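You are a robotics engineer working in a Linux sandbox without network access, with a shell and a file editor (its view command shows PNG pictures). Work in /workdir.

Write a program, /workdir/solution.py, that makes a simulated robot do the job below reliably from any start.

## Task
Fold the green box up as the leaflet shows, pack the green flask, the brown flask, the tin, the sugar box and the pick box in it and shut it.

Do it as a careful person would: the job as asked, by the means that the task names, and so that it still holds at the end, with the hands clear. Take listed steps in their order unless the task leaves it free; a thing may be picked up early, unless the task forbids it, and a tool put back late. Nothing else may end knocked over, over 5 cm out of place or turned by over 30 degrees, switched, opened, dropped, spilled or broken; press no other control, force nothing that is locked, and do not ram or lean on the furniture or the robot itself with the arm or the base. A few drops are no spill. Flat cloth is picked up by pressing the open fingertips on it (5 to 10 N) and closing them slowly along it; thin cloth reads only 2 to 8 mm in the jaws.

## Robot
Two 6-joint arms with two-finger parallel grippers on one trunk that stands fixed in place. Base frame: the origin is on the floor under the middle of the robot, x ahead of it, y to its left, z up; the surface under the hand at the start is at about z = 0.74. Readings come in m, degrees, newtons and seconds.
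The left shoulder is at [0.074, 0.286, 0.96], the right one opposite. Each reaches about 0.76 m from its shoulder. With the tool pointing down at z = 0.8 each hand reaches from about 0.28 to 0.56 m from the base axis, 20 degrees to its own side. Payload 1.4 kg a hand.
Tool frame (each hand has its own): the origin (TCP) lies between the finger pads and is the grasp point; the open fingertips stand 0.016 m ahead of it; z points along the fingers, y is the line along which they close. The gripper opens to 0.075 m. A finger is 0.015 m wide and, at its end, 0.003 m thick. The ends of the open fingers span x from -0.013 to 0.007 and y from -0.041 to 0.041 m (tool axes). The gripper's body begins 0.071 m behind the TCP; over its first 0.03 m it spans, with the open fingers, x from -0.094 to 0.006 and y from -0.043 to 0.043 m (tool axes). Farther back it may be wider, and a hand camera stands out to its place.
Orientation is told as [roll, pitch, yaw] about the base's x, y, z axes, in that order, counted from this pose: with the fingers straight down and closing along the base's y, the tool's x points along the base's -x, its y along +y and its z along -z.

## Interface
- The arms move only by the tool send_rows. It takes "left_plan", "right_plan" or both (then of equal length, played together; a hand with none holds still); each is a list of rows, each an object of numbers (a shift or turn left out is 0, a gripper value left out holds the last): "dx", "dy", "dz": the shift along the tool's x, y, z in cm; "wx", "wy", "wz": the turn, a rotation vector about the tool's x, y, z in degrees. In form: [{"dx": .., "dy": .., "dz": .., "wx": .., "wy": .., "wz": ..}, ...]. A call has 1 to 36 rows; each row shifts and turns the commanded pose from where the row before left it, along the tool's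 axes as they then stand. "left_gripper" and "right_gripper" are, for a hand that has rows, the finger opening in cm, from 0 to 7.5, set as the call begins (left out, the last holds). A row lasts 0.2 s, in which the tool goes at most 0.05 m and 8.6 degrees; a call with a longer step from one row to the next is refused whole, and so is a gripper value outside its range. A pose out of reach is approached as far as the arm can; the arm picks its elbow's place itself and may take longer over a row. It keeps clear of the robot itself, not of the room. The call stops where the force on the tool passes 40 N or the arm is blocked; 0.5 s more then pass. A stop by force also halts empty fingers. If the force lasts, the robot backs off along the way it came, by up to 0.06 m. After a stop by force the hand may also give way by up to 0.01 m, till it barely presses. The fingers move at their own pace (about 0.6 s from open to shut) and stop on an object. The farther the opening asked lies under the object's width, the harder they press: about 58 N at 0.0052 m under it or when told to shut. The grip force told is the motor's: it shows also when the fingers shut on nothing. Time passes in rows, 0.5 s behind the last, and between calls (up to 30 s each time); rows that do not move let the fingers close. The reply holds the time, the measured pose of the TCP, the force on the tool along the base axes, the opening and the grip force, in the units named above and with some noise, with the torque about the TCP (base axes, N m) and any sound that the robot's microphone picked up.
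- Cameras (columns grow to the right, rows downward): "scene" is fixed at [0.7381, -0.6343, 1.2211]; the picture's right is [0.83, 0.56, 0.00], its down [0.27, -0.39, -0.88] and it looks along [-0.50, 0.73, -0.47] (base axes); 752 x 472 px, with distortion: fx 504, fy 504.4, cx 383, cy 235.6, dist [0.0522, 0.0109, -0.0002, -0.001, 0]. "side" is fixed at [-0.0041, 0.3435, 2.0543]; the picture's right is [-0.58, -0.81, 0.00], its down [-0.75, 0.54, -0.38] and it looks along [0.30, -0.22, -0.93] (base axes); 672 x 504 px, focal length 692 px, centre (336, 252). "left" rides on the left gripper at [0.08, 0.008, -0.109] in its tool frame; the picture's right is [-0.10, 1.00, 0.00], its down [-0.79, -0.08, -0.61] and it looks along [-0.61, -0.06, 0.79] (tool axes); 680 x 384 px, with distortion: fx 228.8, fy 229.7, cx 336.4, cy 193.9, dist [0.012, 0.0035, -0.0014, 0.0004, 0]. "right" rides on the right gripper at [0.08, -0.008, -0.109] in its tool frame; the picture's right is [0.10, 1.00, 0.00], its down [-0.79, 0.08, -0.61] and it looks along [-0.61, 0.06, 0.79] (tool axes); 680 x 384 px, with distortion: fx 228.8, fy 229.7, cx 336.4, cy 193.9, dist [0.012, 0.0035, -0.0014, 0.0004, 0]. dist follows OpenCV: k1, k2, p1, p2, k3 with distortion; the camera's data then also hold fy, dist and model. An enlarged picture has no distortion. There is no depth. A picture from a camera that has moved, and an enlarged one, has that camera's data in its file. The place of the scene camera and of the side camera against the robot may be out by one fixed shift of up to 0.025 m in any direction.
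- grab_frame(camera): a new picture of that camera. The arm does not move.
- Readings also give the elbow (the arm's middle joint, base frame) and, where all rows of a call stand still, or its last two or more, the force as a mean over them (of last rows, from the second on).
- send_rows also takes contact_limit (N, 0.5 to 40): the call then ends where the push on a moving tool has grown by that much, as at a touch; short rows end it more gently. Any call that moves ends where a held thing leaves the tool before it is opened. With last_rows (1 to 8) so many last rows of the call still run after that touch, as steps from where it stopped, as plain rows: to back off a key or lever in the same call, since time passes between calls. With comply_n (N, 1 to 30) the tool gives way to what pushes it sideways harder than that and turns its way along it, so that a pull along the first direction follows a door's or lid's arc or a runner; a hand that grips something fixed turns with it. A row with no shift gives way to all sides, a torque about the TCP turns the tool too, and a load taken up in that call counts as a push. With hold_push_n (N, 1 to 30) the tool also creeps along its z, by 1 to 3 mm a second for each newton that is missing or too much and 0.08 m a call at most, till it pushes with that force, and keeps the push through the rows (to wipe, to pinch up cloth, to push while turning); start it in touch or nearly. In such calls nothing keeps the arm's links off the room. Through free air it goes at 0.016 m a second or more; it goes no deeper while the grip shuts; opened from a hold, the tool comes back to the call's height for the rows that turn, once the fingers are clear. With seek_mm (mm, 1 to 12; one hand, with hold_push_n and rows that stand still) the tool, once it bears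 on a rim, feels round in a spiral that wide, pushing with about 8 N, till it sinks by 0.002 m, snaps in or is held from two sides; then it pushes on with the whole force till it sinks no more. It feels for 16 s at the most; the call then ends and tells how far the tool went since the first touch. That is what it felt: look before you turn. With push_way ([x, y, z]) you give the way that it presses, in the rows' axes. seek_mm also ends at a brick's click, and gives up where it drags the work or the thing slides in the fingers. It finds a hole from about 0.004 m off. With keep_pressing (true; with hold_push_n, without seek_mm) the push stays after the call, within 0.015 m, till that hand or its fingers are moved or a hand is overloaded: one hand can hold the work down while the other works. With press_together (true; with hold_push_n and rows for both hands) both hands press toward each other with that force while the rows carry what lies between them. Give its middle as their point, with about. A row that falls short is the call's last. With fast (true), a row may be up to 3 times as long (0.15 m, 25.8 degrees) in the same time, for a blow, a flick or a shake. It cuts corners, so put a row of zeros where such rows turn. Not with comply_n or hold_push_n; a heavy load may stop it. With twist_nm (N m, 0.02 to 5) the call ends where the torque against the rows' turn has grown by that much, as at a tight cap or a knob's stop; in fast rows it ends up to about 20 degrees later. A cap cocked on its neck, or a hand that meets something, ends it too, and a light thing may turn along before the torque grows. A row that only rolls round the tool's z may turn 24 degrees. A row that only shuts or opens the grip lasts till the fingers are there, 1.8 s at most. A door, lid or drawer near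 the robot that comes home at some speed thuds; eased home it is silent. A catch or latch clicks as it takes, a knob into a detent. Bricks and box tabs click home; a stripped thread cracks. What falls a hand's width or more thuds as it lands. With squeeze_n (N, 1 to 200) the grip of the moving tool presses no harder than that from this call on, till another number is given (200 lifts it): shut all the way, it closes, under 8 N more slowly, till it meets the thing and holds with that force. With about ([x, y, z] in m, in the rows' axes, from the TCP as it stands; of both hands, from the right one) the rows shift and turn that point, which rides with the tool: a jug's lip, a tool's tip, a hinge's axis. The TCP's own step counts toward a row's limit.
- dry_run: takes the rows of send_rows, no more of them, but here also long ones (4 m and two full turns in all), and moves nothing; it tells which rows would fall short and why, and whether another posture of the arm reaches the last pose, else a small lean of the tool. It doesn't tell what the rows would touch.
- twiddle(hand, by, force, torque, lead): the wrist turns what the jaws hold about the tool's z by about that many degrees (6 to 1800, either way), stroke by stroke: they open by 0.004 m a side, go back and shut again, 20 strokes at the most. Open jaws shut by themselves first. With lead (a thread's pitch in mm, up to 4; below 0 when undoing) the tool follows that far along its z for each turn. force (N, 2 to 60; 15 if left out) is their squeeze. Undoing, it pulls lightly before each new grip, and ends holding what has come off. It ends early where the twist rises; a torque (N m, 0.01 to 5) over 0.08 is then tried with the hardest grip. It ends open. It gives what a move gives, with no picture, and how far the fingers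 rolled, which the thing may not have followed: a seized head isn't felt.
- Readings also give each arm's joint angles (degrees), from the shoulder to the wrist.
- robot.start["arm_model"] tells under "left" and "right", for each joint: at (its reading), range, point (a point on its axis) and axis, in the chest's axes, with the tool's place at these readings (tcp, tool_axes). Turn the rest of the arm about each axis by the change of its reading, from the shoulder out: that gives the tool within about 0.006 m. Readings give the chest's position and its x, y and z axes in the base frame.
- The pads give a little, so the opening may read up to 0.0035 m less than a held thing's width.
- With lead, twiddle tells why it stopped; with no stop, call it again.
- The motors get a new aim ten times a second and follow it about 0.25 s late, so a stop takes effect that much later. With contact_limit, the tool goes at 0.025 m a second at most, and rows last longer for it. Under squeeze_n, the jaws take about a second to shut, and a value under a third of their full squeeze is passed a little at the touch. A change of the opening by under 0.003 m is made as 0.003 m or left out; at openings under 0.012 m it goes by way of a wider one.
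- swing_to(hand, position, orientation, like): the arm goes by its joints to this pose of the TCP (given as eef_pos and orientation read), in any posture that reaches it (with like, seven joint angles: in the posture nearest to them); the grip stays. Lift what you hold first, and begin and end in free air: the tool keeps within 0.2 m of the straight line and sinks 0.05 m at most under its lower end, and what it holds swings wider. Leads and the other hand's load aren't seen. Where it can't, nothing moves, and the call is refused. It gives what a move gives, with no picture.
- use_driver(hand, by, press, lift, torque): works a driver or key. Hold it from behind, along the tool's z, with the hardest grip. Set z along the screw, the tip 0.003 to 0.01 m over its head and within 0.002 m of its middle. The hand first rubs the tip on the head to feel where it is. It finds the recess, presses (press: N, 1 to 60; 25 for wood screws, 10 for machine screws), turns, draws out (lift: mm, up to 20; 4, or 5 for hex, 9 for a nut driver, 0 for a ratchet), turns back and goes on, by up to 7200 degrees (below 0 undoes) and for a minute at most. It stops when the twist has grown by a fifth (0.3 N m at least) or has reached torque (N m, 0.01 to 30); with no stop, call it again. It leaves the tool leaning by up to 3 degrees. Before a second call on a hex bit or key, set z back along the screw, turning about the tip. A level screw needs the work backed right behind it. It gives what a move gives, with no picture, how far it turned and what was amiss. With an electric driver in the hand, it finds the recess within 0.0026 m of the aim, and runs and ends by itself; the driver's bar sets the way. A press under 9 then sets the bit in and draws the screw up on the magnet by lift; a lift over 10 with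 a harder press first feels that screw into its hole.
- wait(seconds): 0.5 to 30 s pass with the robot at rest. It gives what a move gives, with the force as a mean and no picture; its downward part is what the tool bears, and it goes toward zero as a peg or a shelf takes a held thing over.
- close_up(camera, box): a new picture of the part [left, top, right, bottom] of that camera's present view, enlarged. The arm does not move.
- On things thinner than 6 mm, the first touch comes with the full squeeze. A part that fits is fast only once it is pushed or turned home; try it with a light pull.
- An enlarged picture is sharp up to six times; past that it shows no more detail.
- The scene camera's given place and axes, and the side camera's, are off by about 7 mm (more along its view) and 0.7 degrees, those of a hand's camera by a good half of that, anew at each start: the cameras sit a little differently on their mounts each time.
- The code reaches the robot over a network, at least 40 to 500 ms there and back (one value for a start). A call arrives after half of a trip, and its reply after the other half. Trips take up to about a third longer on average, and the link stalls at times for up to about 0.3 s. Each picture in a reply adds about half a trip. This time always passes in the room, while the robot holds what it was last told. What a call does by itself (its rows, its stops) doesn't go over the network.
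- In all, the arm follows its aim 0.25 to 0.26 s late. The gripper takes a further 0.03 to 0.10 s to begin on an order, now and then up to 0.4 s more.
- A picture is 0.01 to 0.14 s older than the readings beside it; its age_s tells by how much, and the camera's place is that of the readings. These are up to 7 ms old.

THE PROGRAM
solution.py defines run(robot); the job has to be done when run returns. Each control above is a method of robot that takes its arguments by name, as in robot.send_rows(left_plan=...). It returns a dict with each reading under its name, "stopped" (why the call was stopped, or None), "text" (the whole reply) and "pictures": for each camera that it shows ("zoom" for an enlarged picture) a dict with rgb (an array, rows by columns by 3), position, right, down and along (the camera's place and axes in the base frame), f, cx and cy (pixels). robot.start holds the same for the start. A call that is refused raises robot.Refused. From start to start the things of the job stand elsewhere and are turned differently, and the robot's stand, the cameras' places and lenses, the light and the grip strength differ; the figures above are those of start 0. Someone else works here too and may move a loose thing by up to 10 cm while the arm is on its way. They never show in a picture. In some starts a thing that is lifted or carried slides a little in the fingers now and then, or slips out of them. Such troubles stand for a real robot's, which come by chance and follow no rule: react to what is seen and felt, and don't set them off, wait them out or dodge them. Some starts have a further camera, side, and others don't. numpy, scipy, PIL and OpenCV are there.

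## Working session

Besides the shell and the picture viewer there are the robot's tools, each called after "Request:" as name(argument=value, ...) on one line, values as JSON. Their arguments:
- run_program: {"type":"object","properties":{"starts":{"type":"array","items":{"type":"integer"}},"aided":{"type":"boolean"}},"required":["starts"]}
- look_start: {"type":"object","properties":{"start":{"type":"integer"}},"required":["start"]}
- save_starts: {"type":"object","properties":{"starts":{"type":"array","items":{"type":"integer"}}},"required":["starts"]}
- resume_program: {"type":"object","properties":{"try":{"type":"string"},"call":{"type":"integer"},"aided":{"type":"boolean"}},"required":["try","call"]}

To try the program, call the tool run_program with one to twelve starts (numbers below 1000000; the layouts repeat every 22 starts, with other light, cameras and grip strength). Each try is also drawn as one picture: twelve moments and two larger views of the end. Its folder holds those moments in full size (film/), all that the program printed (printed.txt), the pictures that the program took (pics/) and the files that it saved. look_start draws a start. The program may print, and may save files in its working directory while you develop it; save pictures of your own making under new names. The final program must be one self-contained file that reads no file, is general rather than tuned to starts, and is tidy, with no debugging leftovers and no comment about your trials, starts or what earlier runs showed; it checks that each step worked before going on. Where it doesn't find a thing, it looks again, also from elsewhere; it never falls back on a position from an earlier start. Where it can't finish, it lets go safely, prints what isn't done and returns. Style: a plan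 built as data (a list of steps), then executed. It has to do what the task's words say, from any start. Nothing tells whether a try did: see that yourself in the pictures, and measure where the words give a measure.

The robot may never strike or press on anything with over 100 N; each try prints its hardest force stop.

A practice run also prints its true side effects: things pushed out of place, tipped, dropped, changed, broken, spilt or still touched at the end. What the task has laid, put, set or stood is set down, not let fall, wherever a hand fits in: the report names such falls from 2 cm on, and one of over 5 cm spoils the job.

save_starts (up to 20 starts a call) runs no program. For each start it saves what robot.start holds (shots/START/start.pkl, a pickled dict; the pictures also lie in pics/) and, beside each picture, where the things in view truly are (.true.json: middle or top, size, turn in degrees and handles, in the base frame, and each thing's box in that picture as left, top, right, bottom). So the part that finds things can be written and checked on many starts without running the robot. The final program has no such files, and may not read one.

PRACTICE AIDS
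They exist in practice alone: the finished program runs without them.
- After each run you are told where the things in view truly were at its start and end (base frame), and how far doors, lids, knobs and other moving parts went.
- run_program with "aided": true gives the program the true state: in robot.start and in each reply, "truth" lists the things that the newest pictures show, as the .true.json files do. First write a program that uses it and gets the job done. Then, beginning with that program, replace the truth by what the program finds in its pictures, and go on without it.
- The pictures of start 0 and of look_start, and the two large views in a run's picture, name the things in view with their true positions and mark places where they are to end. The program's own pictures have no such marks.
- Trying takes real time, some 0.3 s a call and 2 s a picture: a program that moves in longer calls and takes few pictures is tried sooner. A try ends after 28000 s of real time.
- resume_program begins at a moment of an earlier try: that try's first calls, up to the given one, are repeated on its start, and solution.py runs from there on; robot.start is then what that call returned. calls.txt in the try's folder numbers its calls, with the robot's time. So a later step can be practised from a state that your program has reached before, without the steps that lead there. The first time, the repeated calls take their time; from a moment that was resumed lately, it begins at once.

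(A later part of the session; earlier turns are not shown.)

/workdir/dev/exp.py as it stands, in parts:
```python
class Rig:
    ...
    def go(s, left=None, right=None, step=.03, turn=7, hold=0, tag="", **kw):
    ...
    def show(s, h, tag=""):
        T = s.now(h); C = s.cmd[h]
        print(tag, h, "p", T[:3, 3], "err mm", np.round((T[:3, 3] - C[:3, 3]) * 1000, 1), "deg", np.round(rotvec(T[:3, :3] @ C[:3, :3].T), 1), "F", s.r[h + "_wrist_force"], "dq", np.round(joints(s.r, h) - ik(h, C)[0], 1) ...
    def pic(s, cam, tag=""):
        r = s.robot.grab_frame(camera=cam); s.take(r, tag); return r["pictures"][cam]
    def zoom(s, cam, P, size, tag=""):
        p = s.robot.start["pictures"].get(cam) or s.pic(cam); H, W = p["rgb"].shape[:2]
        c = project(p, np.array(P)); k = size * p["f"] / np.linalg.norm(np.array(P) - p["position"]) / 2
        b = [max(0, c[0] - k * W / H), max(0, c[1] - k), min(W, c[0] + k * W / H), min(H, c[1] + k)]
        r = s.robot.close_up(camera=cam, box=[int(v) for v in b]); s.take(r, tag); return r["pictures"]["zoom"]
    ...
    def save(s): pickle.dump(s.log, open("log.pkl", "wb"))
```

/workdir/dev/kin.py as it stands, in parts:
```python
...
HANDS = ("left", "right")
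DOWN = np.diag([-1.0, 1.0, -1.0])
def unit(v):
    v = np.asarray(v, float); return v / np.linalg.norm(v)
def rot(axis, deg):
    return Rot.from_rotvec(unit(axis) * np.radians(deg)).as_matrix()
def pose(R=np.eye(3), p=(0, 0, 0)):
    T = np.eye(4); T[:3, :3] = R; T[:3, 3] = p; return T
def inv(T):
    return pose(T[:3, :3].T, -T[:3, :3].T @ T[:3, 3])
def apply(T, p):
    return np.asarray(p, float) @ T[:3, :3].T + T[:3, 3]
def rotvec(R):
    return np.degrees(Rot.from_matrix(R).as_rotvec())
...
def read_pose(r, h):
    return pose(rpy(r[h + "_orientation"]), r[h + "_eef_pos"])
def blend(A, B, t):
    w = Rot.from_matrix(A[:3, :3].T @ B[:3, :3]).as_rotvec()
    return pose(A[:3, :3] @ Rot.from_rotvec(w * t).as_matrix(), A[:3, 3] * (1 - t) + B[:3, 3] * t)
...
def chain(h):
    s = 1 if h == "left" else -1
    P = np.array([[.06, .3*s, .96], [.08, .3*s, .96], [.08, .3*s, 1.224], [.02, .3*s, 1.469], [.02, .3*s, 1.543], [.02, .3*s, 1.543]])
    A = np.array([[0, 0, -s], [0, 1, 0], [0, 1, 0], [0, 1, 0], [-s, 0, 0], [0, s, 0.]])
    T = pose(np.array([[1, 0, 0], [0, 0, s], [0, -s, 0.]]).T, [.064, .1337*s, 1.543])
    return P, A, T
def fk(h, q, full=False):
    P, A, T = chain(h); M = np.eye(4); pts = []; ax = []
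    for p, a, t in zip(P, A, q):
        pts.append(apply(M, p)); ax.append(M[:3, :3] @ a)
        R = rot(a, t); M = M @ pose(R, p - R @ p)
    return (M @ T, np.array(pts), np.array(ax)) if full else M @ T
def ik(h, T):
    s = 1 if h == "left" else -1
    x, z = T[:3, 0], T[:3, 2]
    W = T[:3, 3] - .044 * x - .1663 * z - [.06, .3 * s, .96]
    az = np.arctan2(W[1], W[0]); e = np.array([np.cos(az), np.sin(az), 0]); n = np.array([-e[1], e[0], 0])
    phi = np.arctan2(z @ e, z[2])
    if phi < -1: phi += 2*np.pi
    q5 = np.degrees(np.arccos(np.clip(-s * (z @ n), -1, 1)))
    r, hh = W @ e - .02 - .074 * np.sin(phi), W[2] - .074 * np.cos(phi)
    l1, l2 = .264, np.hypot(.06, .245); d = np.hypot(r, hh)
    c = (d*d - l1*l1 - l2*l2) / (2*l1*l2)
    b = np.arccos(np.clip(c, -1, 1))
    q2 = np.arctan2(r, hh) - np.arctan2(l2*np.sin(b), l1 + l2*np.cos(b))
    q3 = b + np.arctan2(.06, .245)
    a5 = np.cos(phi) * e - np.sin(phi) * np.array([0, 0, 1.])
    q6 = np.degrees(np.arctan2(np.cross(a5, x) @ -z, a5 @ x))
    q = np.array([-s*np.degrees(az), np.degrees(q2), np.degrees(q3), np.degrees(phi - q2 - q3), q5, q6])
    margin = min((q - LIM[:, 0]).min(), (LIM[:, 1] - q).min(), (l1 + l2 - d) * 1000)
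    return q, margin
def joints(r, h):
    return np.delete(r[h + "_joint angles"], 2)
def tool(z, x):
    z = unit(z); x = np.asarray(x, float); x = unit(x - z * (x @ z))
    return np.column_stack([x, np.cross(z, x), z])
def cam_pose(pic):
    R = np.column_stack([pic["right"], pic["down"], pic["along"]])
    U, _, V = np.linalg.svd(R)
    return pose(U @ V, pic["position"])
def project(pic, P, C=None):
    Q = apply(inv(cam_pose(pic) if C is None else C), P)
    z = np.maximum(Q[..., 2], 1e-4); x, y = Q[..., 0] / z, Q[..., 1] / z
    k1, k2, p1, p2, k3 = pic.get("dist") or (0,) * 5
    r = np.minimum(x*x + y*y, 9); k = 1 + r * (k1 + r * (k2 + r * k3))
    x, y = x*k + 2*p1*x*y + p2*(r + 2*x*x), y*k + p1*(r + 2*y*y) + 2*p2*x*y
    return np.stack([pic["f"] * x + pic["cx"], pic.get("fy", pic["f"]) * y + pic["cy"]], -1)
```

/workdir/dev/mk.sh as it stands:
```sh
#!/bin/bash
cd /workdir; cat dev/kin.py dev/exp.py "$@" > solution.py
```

Request:
run_program(starts=[0], aided=true)

```text
start 0: the program crashed; ended at 26 s after 25 calls; force stops 0; side effects: none; picture: runs/003_start0/film.png
truly, at the start (base frame, m): green box middle [0.371, 0.251, 0.741], turned -179.0 degrees; green flask middle [0.387, -0.256, 0.758], turned -86.0 degrees; green box inside top [0.371, 0.249, 0.743], turned -179.0 degrees; brown flask middle [0.311, -0.262, 0.758], turned -86.0 degrees; tin middle [0.519, -0.201, 0.757], turned -86.0 degrees; sugar box middle [0.526, -0.291, 0.758], turned -86.0 degrees; pick box middle [0.456, -0.251, 0.757], turned -86.0 degrees; green box right lid wing middle [0.251, 0.035, 0.741], turned to 0.0 degrees (shut 90.0, open 0.0); green box lid middle [0.373, 0.04, 0.741], turned to 0.0 degrees (shut 90.0, open 0.0);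 green box right back ear middle [0.239, 0.142, 0.741], turned to 0.0 degrees (shut 90.0, open 0.0); green box back wall middle [0.372, 0.143, 0.741], turned to -0.0 degrees (shut 90.0, open 0.0); green box lid flap middle [0.374, -0.059, 0.741], turned to 0.0 degrees (shut 90.0, open 0.0); kit goods board middle [0.418, -0.254, 0.744], turned -86.0 degrees; green box right side middle [0.238, 0.25, 0.741], turned to 0.0 degrees (shut 90.0, open 0.0); green box left lid wing middle [0.496, 0.038, 0.741], turned to 0.0 degrees (shut 90.0, open 0.0); green box left back ear middle [0.505, 0.145, 0.741], turned to 0.0 degrees (shut 90.0, open 0.0)
truly, at the end (base frame, m): green box middle [0.371, 0.251, 0.741], turned -179.0 degrees; green flask middle [0.387, -0.256, 0.758], turned -86.0 degrees; green box inside top [0.371, 0.249, 0.743], turned -179.0 degrees; brown flask middle [0.311, -0.262, 0.758], turned -86.0 degrees; tin middle [0.519, -0.201, 0.757], turned -86.0 degrees; sugar box middle [0.526, -0.291, 0.758], turned -86.0 degrees; pick box middle [0.456, -0.251, 0.757], turned -86.0 degrees; kit goods board middle [0.418, -0.254, 0.744], turned -86.0 degrees; green box back wall middle [0.372, 0.143, 0.741], turned to -0.0 degrees (shut 90.0, open 0.0); green box front wall middle [0.37, 0.359, 0.741], turned to -0.0 degrees (shut 90.0, open 0.0); green box right side middle [0.238, 0.25, 0.741], turned to 0.0 degrees (shut 90.0, open 0.0); green box left side middle [0.504, 0.253, 0.741], turned to 0.0 degrees (shut 90.0, open 0.0); green box wall top middle [0.369, 0.389, 0.741], turned to -0.0 degrees (shut 90.0, open 0.0); green box lid flap middle [0.374, -0.059, 0.741], turned to 0.0 degrees (shut 90.0, open 0.0); green box right front ear middle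 [0.237, 0.357, 0.741], turned to -0.0 degrees (shut 90.0, open 0.0); green box inner wall middle [0.369, 0.419, 0.741], turned to -0.0 degrees (shut 90.0, open 0.0)
truly, parts that move: green box right lid wing turns from 90 (shut) to 0 (open) degrees: 0 at the start, 0 to 0 on the way, 0 at the end; green box lid turns from 90 (shut) to 0 (open) degrees: 0 at the start, 0 to 0 on the way, 0 at the end; green box right back ear turns from 90 (shut) to 0 (open) degrees: 0 at the start, 0 to 0 on the way, 0 at the end; green box back wall turns from 90 (shut) to 0 (open) degrees: -0 at the start, -0 to -0 on the way, -0 at the end; green box lid flap turns from 90 (shut) to 0 (open) degrees: 0 at the start, 0 to 0 on the way, 0 at the end; green box right side turns from 90 (shut) to 0 (open) degrees: 0 at the start, 0 to 0 on the way, 0 at the end; green box left lid wing turns from 90 (shut) to 0 (open) degrees: 0 at the start, 0 to 0 on the way, 0 at the end; green box left back ear turns from 90 (shut) to 0 (open) degrees: 0 at the start, 0 to 0 on the way, 0 at the end
  -1.  -0.7  2.   0.5  0.6] w 0.0749
    left p [0.3727 0.2505 0.8575] err mm [2.7 0.5 7.5] deg [ 0.3 -0.9  0.5] F [0.6, -0.7, 2.3] dq [-0.  -1.  -0.6  0.7  0.5  0.6] w 0.0749
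 left p [0.4547 0.2483 0.8533] err mm [ 4.7 -1.7  3.3] deg [ 0.1 -2.6  0.4] F [-6.2, 0.3, -0.6] dq [ 0.2 -1.6  1.6 -2.4  0.5  0.7] w 0.0749
    left p [0.4489 0.2495 0.854 ] err mm [-1.1 -0.5  4. ] deg [ 0.3 -1.1  0.3] F [-7.6, -0.1, -0.3] dq [ 0.2 -1.5  1.5 -0.9  0.5  0.5] w 0.0749
 left p [0.366  0.2551 0.847 ] err mm [-4.   5.1 -3. ] deg [ 0.7  2.2 -0.1] F [4.3, 0.8, 0.1] dq [-0.5  1.4 -0.9  1.7  0.5 -0.6] w 0.0749
    left p [0.369  0.2548 0.8456] err mm [-1.   4.8 -4.4] deg [ 0.6  1.3 -0.1] F [5.0, 0.2, 0.3] dq [-0.5  1.3 -0.6  0.6  0.5 -0.6] w 0.0749
 left p [0.3711 0.1538 0.8515] err mm [1.1 3.8 1.5] deg [-0.1 -1.3 -1.3] F [-5.6, 2.7, 0.0] dq [-0.3 -1.3  1.5 -1.4  0.3 -1.7] w 0.0749
    left p [0.3693 0.1534 0.8516] err mm [-0.7  3.4  1.6] deg [-0.  -0.9 -0.6] F [-6.2, 2.3, -0.3] dq [-0.2 -1.3  1.5 -1.   0.3 -0.8] w 0.0749
 left p [0.3681 0.2478 0.8436] err mm [-1.9 -2.2 -6.4] deg [0.7 1.6 1.5] F [5.1, -1.0, -0.9] dq [ 0.5  1.7 -0.6  0.6  0.4  1.9] w 0.0749
    left p [0.3686 0.2491 0.8432] err mm [-1.4 -0.9 -6.8] deg [0.6 1.4 0.6] F [4.9, -1.5, -0.6] dq [ 0.4  1.7 -0.5  0.3  0.4  0.9] w 0.0749
 left p [0.371  0.249  0.9385] err mm [  1.   -1.  -11.5] deg [0.4 0.1 0.3] F [0.9, -1.0, -1.6] dq [ 0.3  0.7  1.8 -2.3  0.4  0.6] w 0.0749
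    left p [0.3658 0.2498 0.9397] err mm [ -4.2  -0.2 -10.3] deg [0.6 1.3 0.3] F [0.0, -0.8, -2.3] dq [ 0.3  0.7  1.7 -1.   0.4  0.6] w 0.0749
 right p [ 0.391  -0.2466  0.9031] err mm [-9.   3.4  3.1] deg [ 0.5  0.9 -0.2] F [-4.9, 0.8, -1.0] dq [ 0.4 -1.3  1.3  0.8 -0.7 15.4] w 0.0749
Traceback (most recent call last):
  File "solution.py", line 128, in run
    g.zoom("scene",(.40,-.25,.97),.25); g.pic("right")
    ~~~~~~^^^^^^^^^^^^^^^^^^^^^^^^^^^^
  File "solution.py", line 110, in zoom
    c = project(p, np.array(P)); k = size * p["f"] / np.linalg.norm(np.array(P) - p["position"]) / 2
  File "solution.py", line 69, in project
    k1, k2, p1, p2, k3 = pic.get("dist") or (0,) * 5
                         ^^^^^^^^^^^^^^^^^^^^^^^^^^^
ValueError: The truth value of an array with more than one element is ambiguous. Use a.any() or a.all()
```

```bash
cd /workdir; head -c 1800 runs/003_start0/printed.txt; sed -i 's/pic.get("dist") or (0,) \* 5/pic.get("dist", (0,) * 5)/; s/np.cross(a5, x) @ -z, a5 @ x/np.cross(a5, x) @ (-s * z), a5 @ x/' dev/kin.py; python3 - <<'EOF'
import sys; sys.path.insert(0,'/workdir/dev')
from kin import *
rng=np.random.default_rng(0)
for h in HANDS:
  e=0
  for i in range(200):
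    q=rng.uniform([-60,0,40,-60,20,-110],[60,60,110,80,160,110]); e=max(e,np.abs(ik(h,fk(h,q))[0]-q).max())
  print(e)
d=pickle.load(open('shots/3/start.pkl','rb')); print(joints(d,'right'), ik('right',read_pose(d,'right')), np.abs(fk('right',joints(d,'right'))-read_pose(d,'right')).max())
EOF
cat > dev/e1.py <<'EOF'
def run(robot):
    g = Rig(robot)
    g.go(left=pose(rot([0,0,1],45)@DOWN,(.25,.55,.95)), right=pose(DOWN,(.4,-.3,.95)))
    g.pic("side", "all"); g.pic("scene")
    for c in [(.48,.2),(.48,.1),(.48,.3),(.48,-.04),(.40,.2),(.40,.1),(.40,.3),(.40,-.04)]:
        g.zoom("side",(c[0]+(.06 if c[0]>.45 else -.0),c[1],.74),.2,"part")
    g.zoom("side",(.48,.13,.74),.5,"whole")
    for yaw in (0, -45, -90, 45):
        g.go(right=pose(rot([0,0,1],yaw)@DOWN,(.42,-.3,.87)), right_gripper=0 if yaw in(-45,) else 7.5, hold=3); g.show("right")
        g.zoom("scene",(.42,-.3,.94),.25, "grip"); g.pic("right")
    g.save()
EOF
dev/mk.sh dev/e1.py
```

```text
time_s: 1.2
left_eef_pos: [0.2711, 0.0402, 0.9525]
left_orientation: [-0.1, -0.9, -0.9]
left_wrist_force: [0.3, 1.0, 0.9]
left_mean force: [-0.17, 0.0, -0.11]
left_ft_torque: [-0.04, -0.01, -0.02]
left_gripper_width: 0.0749
left_gripper_force: 0.1
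left_joint angles: [45.8, 19.9, 0.0, 87.3, 72.2, 90.5, 45.0]
left_elbow: [0.1359, 0.2209, 1.208]
right_eef_pos: [0.3082, -0.2463, 0.9882]
right_orientation: [0.8, 0.0, 0.3]
right_wrist_force: [0.5, -0.3, -0.1]
right_mean force: [-0.07, -0.27, 0.17]
right_ft_torque: [0.01, -0.01, -0.03]
right_gripper_width: 0.0749
right_gripper_force: 0.1
right_joint angles: [10.0, 5.3, 0.0, 97.1, 77.5, 89.2, 9.7]
right_elbow: [0.1041, -0.2922, 1.2232]
left joints allow a turn about the tool's z of: [170.0, -70.0]
chest position: [-0.0001, -0.0, 0.9601]
chest axes: [[1.0, 0.0, 0.0], [0.0, 1.0, 0.0], [0.0, 0.0, 1.0]]
dict_keys(['stopped', 'text', 'time_s', 'left_eef_pos', 'left_orientation', 'left_wrist_force', 'left_mean force', 'left_ft_torque', 'left_gripper_width', 'left_gripper_force', 'left_joint angles', 'left_elbow', 'right_eef_pos', 'right_orientation', 'right_wrist_force', 'right_mean force', 'right_ft_torque', 'right_gripper_width', 'right_gripper_force', 'right_joint angles', 'right_elbow', "left joints allow a turn about the tool's z of", 'chest position', 'chest axes', 'truth', 'pictures']) dict_keys([])
 left p [0.2711 0.0402 0.9525] err mm [0. 0. 0.] deg [-0.  -0.1 -0. ] F [0.3, 1.0, 0.9] dq [-0.  -0.1  0.1 -0.   0.   0.1] w 0.0749
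 left p [0.2711 0.0402 0.9525] err mm [0. 0. 0.] deg [-0.  -0.1 -0. ] F [0.2, 0.2, -0.9] dq [-0.  -0.1  0.1 -0.   0.   0.1] w 0.0749
 left p [0.2711 0.0402 0.9525] err mm [0. 0. 0.] deg [-0.  -0.1 -0. ] F [0.5, 0.0, 0.7] dq [-0.  -0.1  0.1 -0.   0.   0.1] w 0.0749
 left p [0.366  0.2502 0.9519] err mm 4.121147867408581e-13
218.73176993632697
[-38.2  23.1  83.1  73.2  89.8 -37.4] (array([-38.2668,  23.0628,  83.2095,  73.1294,  89.7948, -37.3647]), np.float64(14.870591452336413)) 0.9528605899963797
```

Request:
run_program(starts=[12], aided=true)

```text
start 12: the program ran to its end; ended at 21 s after 24 calls; force stops 0; side effects: none; picture: runs/004_start12/film.png
truly, at the start (base frame, m): green box middle [0.481, 0.203, 0.741], turned -170.0 degrees; green flask middle [0.427, -0.251, 0.758], turned -88.0 degrees; green box inside top [0.481, 0.202, 0.743], turned -170.0 degrees; brown flask middle [0.351, -0.254, 0.758], turned -88.0 degrees; tin middle [0.562, -0.203, 0.757], turned -88.0 degrees; sugar box middle [0.565, -0.293, 0.758], turned -88.0 degrees; pick box middle [0.496, -0.25, 0.757], turned -88.0 degrees; green box right back ear middle [0.369, 0.074, 0.741], turned to 0.0 degrees (shut 90.0, open 0.0); green box right side middle [0.35, 0.18, 0.741], turned to 0.0 degrees (shut 90.0, open 0.0); green box right lid wing middle [0.398, -0.029, 0.741], turned to 0.0 degrees (shut 90.0, open 0.0); green box right front ear middle [0.331, 0.286, 0.741], turned to -0.0 degrees (shut 90.0, open 0.0); green box back wall middle [0.5, 0.097, 0.741], turned to -0.0 degrees (shut 90.0, open 0.0); green box lid middle [0.518, -0.005, 0.741], turned to 0.0 degrees (shut 90.0, open 0.0); green box front wall middle [0.462, 0.31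, 0.741], turned to -0.0 degrees (shut 90.0, open 0.0); green box wall top middle [0.457, 0.339, 0.741], turned to -0.0 degrees (shut 90.0, open 0.0); green box inner wall middle [0.452, 0.368, 0.741], turned to -0.0 degrees (shut 90.0, open 0.0)
truly, at the end (base frame, m): green box middle [0.481, 0.203, 0.741], turned -170.0 degrees; green flask middle [0.427, -0.251, 0.758], turned -88.0 degrees; green box inside top [0.481, 0.202, 0.743], turned -170.0 degrees; brown flask middle [0.351, -0.254, 0.758], turned -88.0 degrees; tin middle [0.562, -0.203, 0.757], turned -88.0 degrees; sugar box middle [0.565, -0.293, 0.758], turned -88.0 degrees; pick box middle [0.496, -0.25, 0.757], turned -88.0 degrees; kit goods board middle [0.458, -0.251, 0.744], turned -88.0 degrees; green box lid flap middle [0.535, -0.102, 0.741], turned to 0.0 degrees (shut 90.0, open 0.0); green box right lid wing middle [0.398, -0.029, 0.741], turned to 0.0 degrees (shut 90.0, open 0.0); green box lid middle [0.518, -0.005, 0.741], turned to 0.0 degrees (shut 90.0, open 0.0); green box inner wall middle [0.452, 0.368, 0.741], turned to -0.0 degrees (shut 90.0, open 0.0); green box right front ear middle [0.331, 0.286, 0.741], turned to -0.0 degrees (shut 90.0, open 0.0); green box wall top middle [0.457, 0.339, 0.741], turned to -0.0 degrees (shut 90.0, open 0.0); green box front wall middle [0.462, 0.31, 0.741], turned to -0.0 degrees (shut 90.0, open 0.0); green box right back ear middle [0.369, 0.074, 0.741], turned to 0.0 degrees (shut 90.0, open 0.0)
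truly, parts that move: green box right back ear turns from 90 (shut) to 0 (open) degrees: 0 at the start, 0 to 0 on the way, 0 at the end; green box right side turns from 90 (shut) to 0 (open) degrees: 0 at the start, 0 to 0 on the way, 0 at the end; green box right lid wing turns from 90 (shut) to 0 (open) degrees: 0 at the start, 0 to 0 on the way, 0 at the end; green box right front ear turns from 90 (shut) to 0 (open) degrees: -0 at the start, -0 to -0 on the way, -0 at the end; green box back wall turns from 90 (shut) to 0 (open) degrees: -0 at the start, -0 to -0 on the way, -0 at the end; green box lid turns from 90 (shut) to 0 (open) degrees: 0 at the start, 0 to 0 on the way, 0 at the end; green box front wall turns from 90 (shut) to 0 (open) degrees: -0 at the start, -0 to -0 on the way, -0 at the end; green box wall top turns from 90 (shut) to 0 (open) degrees: -0 at the start, -0 to -0 on the way, -0 at the end
 right p [ 0.4211 -0.299   0.877 ] err mm [1.1 1.  7. ] deg [ 0.3 -1.2  0.3] F [0.0, -1.6, 2.1] dq [ 0.  -1.3  0.2 -0.  -0.3 -0.3] w 0.0749
 right p [ 0.4202 -0.2956  0.8675] err mm [ 0.2  4.4 -2.5] deg [0.3 0.8 1.4] F [4.7, 0.2, -0.6] dq [ 0.6  1.1 -1.   0.8 -0.3 -0.8] w 0.0
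 right p [ 0.419  -0.2947  0.8639] err mm [-1.   5.3 -6.1] deg [0.5 1.6 1.3] F [6.0, -0.3, -0.6] dq [ 0.7  1.8 -1.1  1.  -0.3 -0.6] w 0.0745
 right p [ 0.4195 -0.3004  0.8657] err mm [-0.5 -0.4 -4.3] deg [ 0.2  1.1 -1.1] F [5.0, -0.2, -0.2] dq [-0.2  1.2 -0.8  0.6 -0.4  0.8] w 0.0745
```

```bash
cd /workdir; sed -i 's/\[-s, 0, 0\], \[0, s, 0.\]\])/[-s, 0, 0], [0, 1, 0.]])/' dev/kin.py; ls runs/004_start12 runs/004_start12/pics | tr '\n' ' '; cat > /tmp/a.py <<'EOF'
import sys; sys.path.insert(0,'/workdir/dev')
from kin import *
d=pickle.load(open('shots/3/start.pkl','rb')); print(np.abs(fk('right',joints(d,'right'))-read_pose(d,'right')).max())
L=pickle.load(open('runs/004_start12/log.pkl','rb'))
G=[l['pictures']['zoom']['rgb'] for l in L if l['tag']=='grip']
G=[(255*(g/255.)**.6).astype(np.uint8) for g in G]
print([g.shape for g in G])
cv2.imwrite('pics/grip.png',np.vstack([np.hstack(G[:2]),np.hstack(G[2:])])[:,:,::-1])
EOF
python3 /tmp/a.py
```

```text
runs/004_start12: calls.txt film film.png log.pkl pics printed.txt solution.py  runs/004_start12/pics: 000_left.json 000_left.png 000_right.json 000_right.png 000_scene.json 000_scene.png 000_side.json 000_side.png 002_side.json 002_side.png 003_scene.json 003_scene.png 004_zoom.json 004_zoom.png 005_zoom.json 005_zoom.png 006_zoom.json 006_zoom.png 007_zoom.json 007_zoom.png 008_zoom.json 008_zoom.png 009_zoom.json 009_zoom.png 010_zoom.json 010_zoom.png 011_zoom.json 011_zoom.png 012_zoom.json 012_zoom.png 014_zoom.json 014_zoom.png 015_right.json 015_right.png 018_zoom.json 018_zoom.png 019_right.json 019_right.png 021_zoom.json 021_zoom.png 022_right.json 022_right.png 025_zoom.json 025_zoom.png 026_right.json 026_right.png 0.0017820342523814613
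[(472, 752, 3), (472, 752, 3), (472, 752, 3), (472, 752, 3)]
```

View /workdir/pics/grip.png

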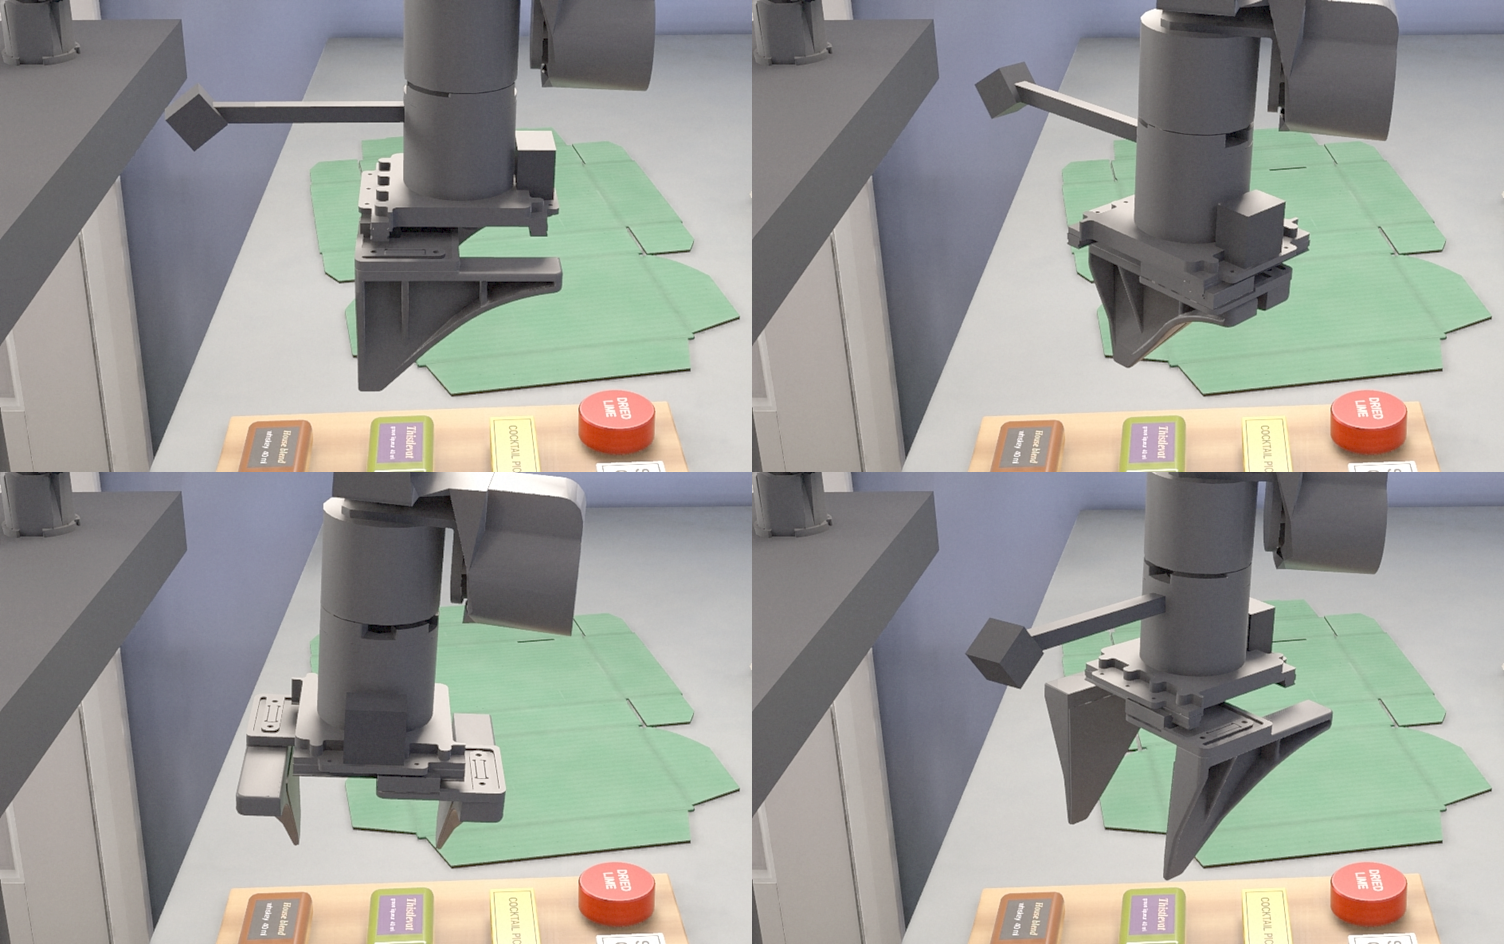

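```bash
cd /workdir; cat > /tmp/a.py <<'EOF'
import sys; sys.path.insert(0,'/workdir/dev')
from kin import *
L=pickle.load(open('runs/004_start12/log.pkl','rb'))
B=pose(rot([0,0,1],10),(.481,.203,.743))
res=.0004
u=np.arange(-.18,.18,res); v=np.arange(.22,-.36,-res)
U,V=np.meshgrid(u,v,indexing='ij')
P=apply(B,np.stack([U,V,0*U],-1))
acc=np.zeros(U.shape+(3,)); w=np.zeros(U.shape)
for l in L:
    if l['tag'] in('part','whole'):
        p=l['pictures']['zoom']; xy=project(p,P).astype(np.float32)
        im=cv2.remap(p['rgb'],xy[...,0],xy[...,1],cv2.INTER_CUBIC)
        m=(xy[...,0]>2)&(xy[...,0]<668)&(xy[...,1]>2)&(xy[...,1]<500)
        k=1 if l['tag']=='part' else .001
        acc+=im*m[...,None]*k; w+=m*k
im=(acc/np.maximum(w,1e-9)[...,None]).astype(np.uint8)
np.save('/tmp/rect.npy',im)
f=im.astype(float); gm=(f[...,1]-np.maximum(f[...,0],f[...,2]))/(f.sum(-1)+1)*3>.12
cs,_=cv2.findContours(gm.astype(np.uint8),cv2.RETR_LIST,cv2.CHAIN_APPROX_NONE)
for c in sorted(cs,key=cv2.contourArea)[::-1][:5]:
    a=cv2.approxPolyDP(c,1.8,True)[:,0]
    print(cv2.contourArea(c),[(round(float(u[r])*1000,1),round(float(v[k])*1000,1)) for k,r in a])
cv2.imwrite('pics/rect.png',im[::-1,:,::-1])
EOF
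python3 /tmp/a.py
```

```text
942291.0 [(-81.6, 206.4), (-57.2, 206.4), (-55.2, 209.2), (-50.4, 209.6), (-24.0, 209.2), (-21.2, 206.0), (59.6, 205.6), (62.0, 206.0), (64.4, 208.8), (95.2, 208.8), (98.0, 205.6), (121.6, 205.6), (122.8, 203.6), (124.8, 148.4), (129.2, 147.2), (129.2, 100.8), (127.6, 95.2), (128.0, 90.8), (130.8, 91.2), (130.8, 142.8), (132.0, 150.4), (169.6, 150.0), (179.6, 130.0), (179.6, -69.6), (178.0, -72.0), (178.0, -109.6), (167.6, -129.2), (144.4, -129.2), (143.6, -130.0), (129.2, -129.2), (129.6, -70.4), (127.6, -70.0), (126.0, -72.8), (126.0, -126.4), (122.0, -128.0), (122.8, -133.2), (130.4, -134.8), (139.6, -140.8), (149.2, -151.2), (166.4, -182.0), (166.4, -255.6), (162.4, -258.4), (122.0, -274.4), (121.2, -279.6), (118.8, -281.6), (116.0, -282.0), (114.8, -284.0), (103.2, -325.6), (59.6, -326.4), (-68.8, -325.2), (-70.8, -323.2), (-81.2, -281.6), (-87.6, -279.2), (-87.6, -273.6), (-131.6, -254.4), (-131.2, -180.8), (-122.0, -162.8), (-112.0, -148.0), (-103.2, -138.8), (-94.0, -133.2), (-87.2, -132.0), (-86.4, -126.4), (-90.0, -125.6), (-89.6, -72.0), (-91.6, -68.4), (-93.2, -69.2), (-94.0, -128.0), (-131.6, -128.0), (-141.6, -108.0), (-141.2, -69.2), (-143.2, -68.0), (-142.4, 89.2), (-142.0, 91.6), (-140.4, 92.4), (-140.0, 131.2), (-129.6, 151.6), (-92.0, 151.2), (-92.4, 92.4), (-89.6, 92.0), (-88.8, 95.2), (-90.0, 98.8), (-89.6, 148.4), (-85.6, 149.2)]
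1173.5 [(60.0, 87.6), (60.8, 84.4), (96.4, 84.0), (97.6, 85.2), (97.6, 88.4), (96.4, 89.2), (61.2, 89.2)]
1138.5 [(-59.2, 89.2), (-58.4, 84.8), (-22.4, 84.8), (-21.6, 85.6), (-22.4, 89.6), (-58.0, 90.0)]
```

View /workdir/pics/rect.png

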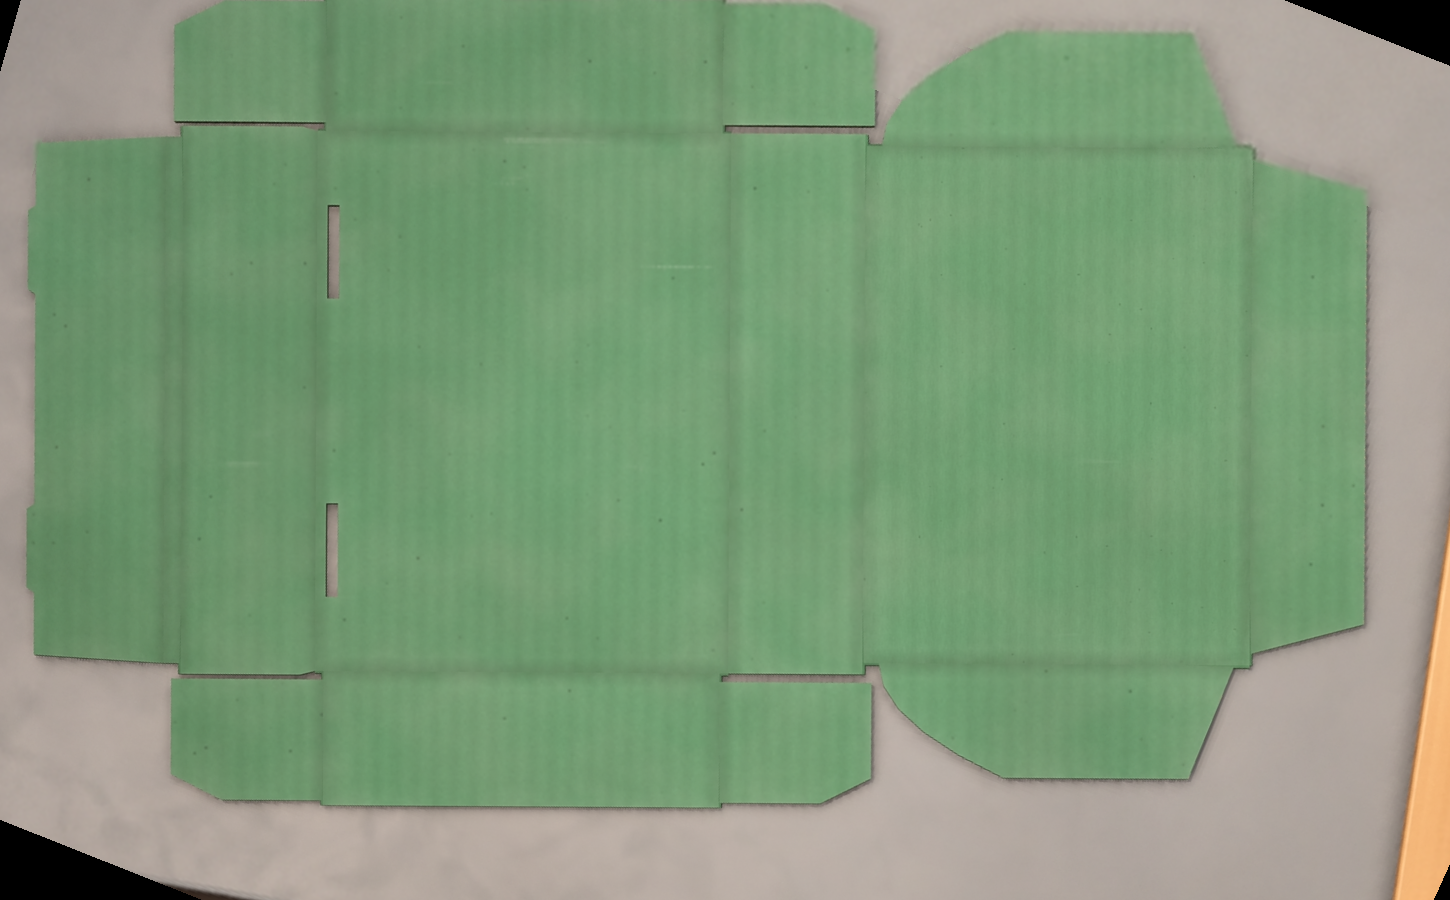

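```bash
cd /workdir
cat > dev/model.py <<'EOF'
TABLE = 0.74
THICK = 0.0028
def _mirror(half):
    return half + [(-u, v) for u, v in half[::-1]]
def _panels():
    P = {"base": (None, None, None, _mirror([(106.4, -81.6), (106.4, 81.8)])),
         "front": ("base", (0, 81.8), (1, 0), _mirror([(107.8, 81.8), (107.8, 135)])),
         "top": ("front", (0, 135), (1, 0), _mirror([(103.6, 135), (103.6, 142)])),
         "inner": ("top", (0, 142), (1, 0), _mirror([(103.3, 142), (100.3, 192.2), (77, 192.2), (74.5, 195.5), (44, 195.5), (41.5, 192.2)])),
         "back": ("base", (0, -81.6), (-1, 0), _mirror([(106.4, -134.6), (106.4, -81.6)])),
         "lid": ("back", (0, -134.6), (-1, 0), _mirror([(102.4, -287.5), (102.4, -134.6)])),
         "flap": ("lid", (0, -287.5), (-1, 0), _mirror([(85.3, -331.5), (98, -287.5)]))}
    for n, s in (("far", 1), ("near", -1)):
        def side(points): return [(s * u, v) for u, v in points][::s]
        P[n] = ("base", (s * 106.4, 0), (0, -s), side([(106.4, -78.3), (159.5, -78.3), (159.5, 78.3), (106.4, 78.3)]))
        P[n + " front ear"] = (n, (s * 133, 78.3), (1, 0), side([(110, 78.3), (157.5, 78.3), (157.5, 118), (147.5, 138), (110, 138)]))
        P[n + " back ear"] = (n, (s * 133, -78.3), (-1, 0), side([(110, -138), (147.5, -138), (157.5, -118), (157.5, -78.3), (110, -78.3)]))
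        P[n + " wing"] = ("lid", (s * 101.9, -211), (0, -s), side([(101.9, -280.7), (146.8, -262), (146.8, -189.5), (137.5, -171), (129, -158), (120, -148.8), (110.5, -142.8), (101.9, -140.8)]))
    return P
PANELS = _panels()
OUTLINE = {n: np.array([(u / 1000, v / 1000, 0) for u, v in p[3]]) for n, p in PANELS.items()}
def frames(B, angles):
    F = {"base": B}
    for n, (parent, at, axis, _) in PANELS.items():
        if parent:
            R = rot((*axis, 0), angles.get(n, 0)); c = np.array([*at, 0]) / 1000
            F[n] = F[parent] @ pose(R, c - R @ c)
    return F
def inside(poly, P):
    a, b = poly[:, None, :2], np.roll(poly, -1, 0)[:, None, :2]
    x, y = P[None, :, 0], P[None, :, 1]
    cross = ((a[..., 1] > y) != (b[..., 1] > y)) & (x < (b[..., 0] - a[..., 0]) * (y - a[..., 1]) / (b[..., 1] - a[..., 1] + 1e-12) + a[..., 0])
    return cross.sum(0) % 2 == 1
def hits(F, eye, P):
    """For rays from eye through P: per panel the ray parameter of the hit (inf if none)."""
    out = []
    for n in PANELS:
        I = inv(F[n]); e = apply(I, eye); d = apply(I, P) - e
        t = -e[2] / np.where(np.abs(d[:, 2]) < 1e-9, 1e-9, d[:, 2])
        out.append(np.where((t > 0) & inside(OUTLINE[n], e + d * t[:, None]), t, np.inf))
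    return np.array(out)
def _samples(gap=0.006):
    S = []
    for i, (n, poly) in enumerate(OUTLINE.items()):
        for a, b in zip(poly, np.roll(poly, -1, 0)):
            L = np.linalg.norm(b - a); k = int(round(L / gap))
            if L < 0.008: continue
            t = (b - a) / L
            for s in (np.arange(k) + .5) / k:
                S.append((i, *(a + (b - a) * s), *t, t[1], -t[0], 0))
    S = np.array(S)
    return S[:, 0].astype(int), S[:, 1:4], S[:, 4:7], S[:, 7:10]
S_PANEL, S_POINT, S_ALONG, S_OUT = _samples()
def greenness(rgb):
    f = cv2.GaussianBlur(rgb.astype(np.float32), (0, 0), 0.7)
    return f[..., 1] - 0.5 * (f[..., 0] + f[..., 2])
def draw_model(pic, F, C=None, colour=(255, 0, 255), im=None, k=1):
    im = cv2.resize(pic["rgb"], None, fx=k, fy=k, interpolation=cv2.INTER_CUBIC) if im is None else im
    C = cam_pose(pic) if C is None else C
    T = np.array(list(F[n] for n in PANELS))[S_PANEL]
    up = np.sign(np.einsum("ni,ni->n", C[:3, 3] - T[:, :3, 3], T[:, :3, 2]))
    P = np.einsum("nij,nj->ni", T[:, :3, :3], S_POINT) + T[:, :3, 3] + T[:, :3, 2] * up[:, None] * THICK / 2
    vis = (hits(F, C[:3, 3], P).min(0) > 0.995) & (apply(inv(C), P)[:, 2] > .02)
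    for x, y in (project(pic, P[vis], C) + .5) * k - .5:
        if abs(x) < 5000 and abs(y) < 5000: cv2.circle(im, (int(round(x)), int(round(y))), 1, colour, -1)
    return im
def nudge(T, d):
    return T @ pose(Rot.from_rotvec(d[3:]).as_matrix(), d[:3])
def edge_matches(pic, C, F, reach):
    """Outline samples that stand against something not green, and the green border found near each."""
    if "green" not in pic:
        pic["green"] = greenness(pic["rgb"])
    G = pic["green"]; H, W = G.shape; eye = C[:3, 3]
    T = np.array([F[n] for n in PANELS])[S_PANEL]
    up = np.sign(np.einsum("ni,ni->n", eye - T[:, :3, 3], T[:, :3, 2]))
    local = S_POINT + np.outer(up, [0, 0, THICK / 2])
    P, A, O = [np.einsum("nij,nj->ni", T[:, :3, :3], v) for v in (local, S_ALONG, S_OUT)]
    P = P + T[:, :3, 3]
    xy = project(pic, P, C); t = project(pic, P + A * 1e-3, C) - xy
    n = np.column_stack([t[:, 1], -t[:, 0]]); n /= np.linalg.norm(n, axis=1)[:, None] + 1e-12
    o = np.einsum("ni,ni->n", project(pic, P + O * 1e-3, C) - xy, n); n *= np.sign(o)[:, None]
    ray = P - eye; dist = np.linalg.norm(ray, axis=1)
    N = np.cross(A, ray); N /= np.linalg.norm(N, axis=1)[:, None] + 1e-12; N *= np.sign(np.einsum("ni,ni->n", N, O))[:, None]
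    ok = (apply(inv(C), P)[:, 2] > .03) & (xy[:, 0] > 3) & (xy[:, 0] < W - 4) & (xy[:, 1] > 3) & (xy[:, 1] < H - 4)
    idx = np.flatnonzero(ok)
    if len(idx):
        gap = np.maximum(.004, 3 * dist[idx] / pic["f"])[:, None]
        free = np.isinf(hits(F, eye, P[idx] + N[idx] * gap).min(0)) & np.isinf(hits(F, eye, P[idx] + N[idx] * gap * 2).min(0))
        idx = idx[free]
    if not len(idx):
        return idx, local[idx], xy[idx], n[idx], np.zeros(0), 0
    s = np.arange(-reach - 3, reach + 3.01, .5)
    Q = (xy[idx, None] + n[idx, None] * s[None, :, None]).astype(np.float32)
    prof = cv2.remap(G, Q[..., 0], Q[..., 1], cv2.INTER_LINEAR, borderMode=cv2.BORDER_REPLICATE)
    drop = prof[:, :-4] - prof[:, 4:]; s2 = s[2:-2]
    level = np.maximum(np.percentile(prof[:, :6], 70), 8)
    score = drop * np.exp(-0.5 * (s2 / (reach * .8 + 1)) ** 2)
    j = np.clip(score.argmax(1), 1, len(s2) - 2); r = np.arange(len(idx))
    a, b, c = drop[r, j - 1], drop[r, j], drop[r, j + 1]
    off = s2[j] + .5 * np.clip(.5 * (a - c) / np.minimum(a - 2 * b + c, -1e-6), -1, 1)
    good = b > 0.15 * level
    total = len(idx); idx = idx[good]
    return idx, local[idx], xy[idx] + n[idx] * off[good, None], n[idx], np.minimum(b[good] / (.4 * level), 1), total
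def fit_camera(pic, F, C, reaches=(24, 16, 10, 6, 4, 3, 3), prior=(.02, .1)):
    C0 = C
    for reach in reaches:
        idx, local, target, n, w, total = edge_matches(pic, C, F, reach)
        if len(idx) < 10: return C, 0, 99
        T = np.array([F[k] for k in PANELS])[S_PANEL[idx]]
        P = np.einsum("nij,nj->ni", T[:, :3, :3], local) + T[:, :3, 3]
        def res(C): return np.einsum("ni,ni->n", project(pic, P, C) - target, n)
        for it in range(4):
            r = res(C); J = np.column_stack([(res(nudge(C, e * 1e-5)) - r) / 1e-5 for e in np.eye(6)])
            ww = w / (1 + (r / (reach / 4)) ** 2) ** 2
            D = inv(C0) @ C; d0 = np.r_[D[:3, 3], np.radians(rotvec(D[:3, :3]))]; L = np.diag(np.repeat(prior, 3) ** -2.)
            C = nudge(C, -np.linalg.solve(J.T @ (J * ww[:, None]) + L, J.T @ (ww * r) + L @ d0))
    r = res(C)
    return C, int((np.abs(r) < 1).sum()), total
EOF
cat > dev/e1.py <<'EOF'
def run(robot):
    g = Rig(robot); rng = np.random.default_rng(1)
    b = [t for t in robot.start["truth"] if t["name"] == "green box"][0]
    B = pose(rot([0,0,1], b["yaw"] + 180), (*b["centre"][:2], .7414))
    park = {"left": pose(rot([0,0,1],20)@DOWN,(.3,.45,.97)), "right": pose(DOWN,(.35,-.35,.97))}
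    for h in HANDS:
        g.go(**park); n = 0
        while n < 22:
            p = apply(B, rng.uniform([-.15,-.25,.08],[.05,.12,.17]))
            e = unit((p - [.06, .3 if h == "left" else -.3, p[2]]))
            R = rot(np.cross(e, [0,0,1]), rng.uniform(-10, 45)) @ rot(e, rng.uniform(-35, 35)) @ rot([0,0,1], rng.uniform(-90, 90)) @ tool([0,0,-1], -e)
            T = pose(R, p); q, m = ik(h, T)
            cam = apply(T, [.08, 0, -.109])
            if m < 5 or cam[0] < .2 or cam[2] < .86: continue
            if min(ik(h, blend(g.cmd[h], T, t))[1] for t in np.linspace(0,1,8)) < 1: continue
            g.go(**{h: T}, hold=1); g.pic(h, "cal"); n += 1
    g.save()
EOF
dev/mk.sh dev/e1.py
```

```text
(no output)
```

Request:
run_program(starts=[19], aided=true)

```text
start 19: the program ran to its end; ended at 152 s after 90 calls; force stops 0; side effects: none; picture: runs/005_start19/film.png
truly, at the start (base frame, m): green box middle [0.464, 0.143, 0.741], turned 178.0 degrees; green flask middle [0.367, -0.294, 0.758], turned -89.0 degrees; green box inside top [0.464, 0.141, 0.743], turned 178.0 degrees; brown flask middle [0.291, -0.296, 0.758], turned -89.0 degrees; tin middle [0.502, -0.246, 0.757], turned -89.0 degrees; sugar box middle [0.505, -0.336, 0.758], turned -89.0 degrees; pick box middle [0.436, -0.293, 0.757], turned -89.0 degrees; green box right back ear middle [0.328, 0.039, 0.741], turned to 0.0 degrees (shut 90.0, open 0.0); kit goods board middle [0.398, -0.294, 0.744], turned -89.0 degrees; green box right lid wing middle [0.336, -0.068, 0.741], turned to 0.0 degrees (shut 90.0, open 0.0); green box right side middle [0.331, 0.147, 0.741], turned to 0.0 degrees (shut 90.0, open 0.0); green box back wall middle [0.461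, 0.035, 0.741], turned to -0.0 degrees (shut 90.0, open 0.0); green box lid middle [0.458, -0.068, 0.741], turned to 0.0 degrees (shut 90.0, open 0.0); green box lid flap middle [0.456, -0.167, 0.741], turned to 0.0 degrees (shut 90.0, open 0.0); green box right front ear middle [0.334, 0.254, 0.741], turned to -0.0 degrees (shut 90.0, open 0.0); green box front wall middle [0.467, 0.251, 0.741], turned to -0.0 degrees (shut 90.0, open 0.0)
truly, at the end (base frame, m): green box middle [0.464, 0.143, 0.741], turned 178.0 degrees; green flask middle [0.367, -0.294, 0.758], turned -89.0 degrees; green box inside top [0.464, 0.141, 0.743], turned 178.0 degrees; brown flask middle [0.291, -0.296, 0.758], turned -89.0 degrees; tin middle [0.502, -0.246, 0.757], turned -89.0 degrees; sugar box middle [0.505, -0.336, 0.758], turned -89.0 degrees; pick box middle [0.436, -0.293, 0.757], turned -89.0 degrees; green box right back ear middle [0.328, 0.039, 0.741], turned to 0.0 degrees (shut 90.0, open 0.0); green box right lid wing middle [0.336, -0.068, 0.741], turned to 0.0 degrees (shut 90.0, open 0.0); green box back wall middle [0.461, 0.035, 0.741], turned to -0.0 degrees (shut 90.0, open 0.0); green box right side middle [0.331, 0.147, 0.741], turned to 0.0 degrees (shut 90.0, open 0.0); green box lid middle [0.458, -0.068, 0.741], turned to 0.0 degrees (shut 90.0, open 0.0); green box right front ear middle [0.334, 0.254, 0.741], turned to -0.0 degrees (shut 90.0, open 0.0); green box lid flap middle [0.456, -0.167, 0.741], turned to 0.0 degrees (shut 90.0, open 0.0); green box left back ear middle [0.594, 0.032, 0.741], turned to 0.0 degrees (shut 90.0, open 0.0); green box front wall middle [0.467, 0.251, 0.741], turned to -0.0 degrees (shut 90.0, open 0.0)
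truly, parts that move: green box right back ear turns from 90 (shut) to 0 (open) degrees: 0 at the start, 0 to 0 on the way, 0 at the end; green box right lid wing turns from 90 (shut) to 0 (open) degrees: 0 at the start, 0 to 0 on the way, 0 at the end; green box right side turns from 90 (shut) to 0 (open) degrees: 0 at the start, 0 to 0 on the way, 0 at the end; green box back wall turns from 90 (shut) to 0 (open) degrees: -0 at the start, -0 to -0 on the way, -0 at the end; green box lid turns from 90 (shut) to 0 (open) degrees: 0 at the start, 0 to 0 on the way, 0 at the end; green box lid flap turns from 90 (shut) to 0 (open) degrees: 0 at the start, 0 to 0 on the way, 0 at the end; green box right front ear turns from 90 (shut) to 0 (open) degrees: -0 at the start, -0 to -0 on the way, -0 at the end; green box front wall turns from 90 (shut) to 0 (open) degrees: -0 at the start, -0 to -0 on the way, -0 at the end
```

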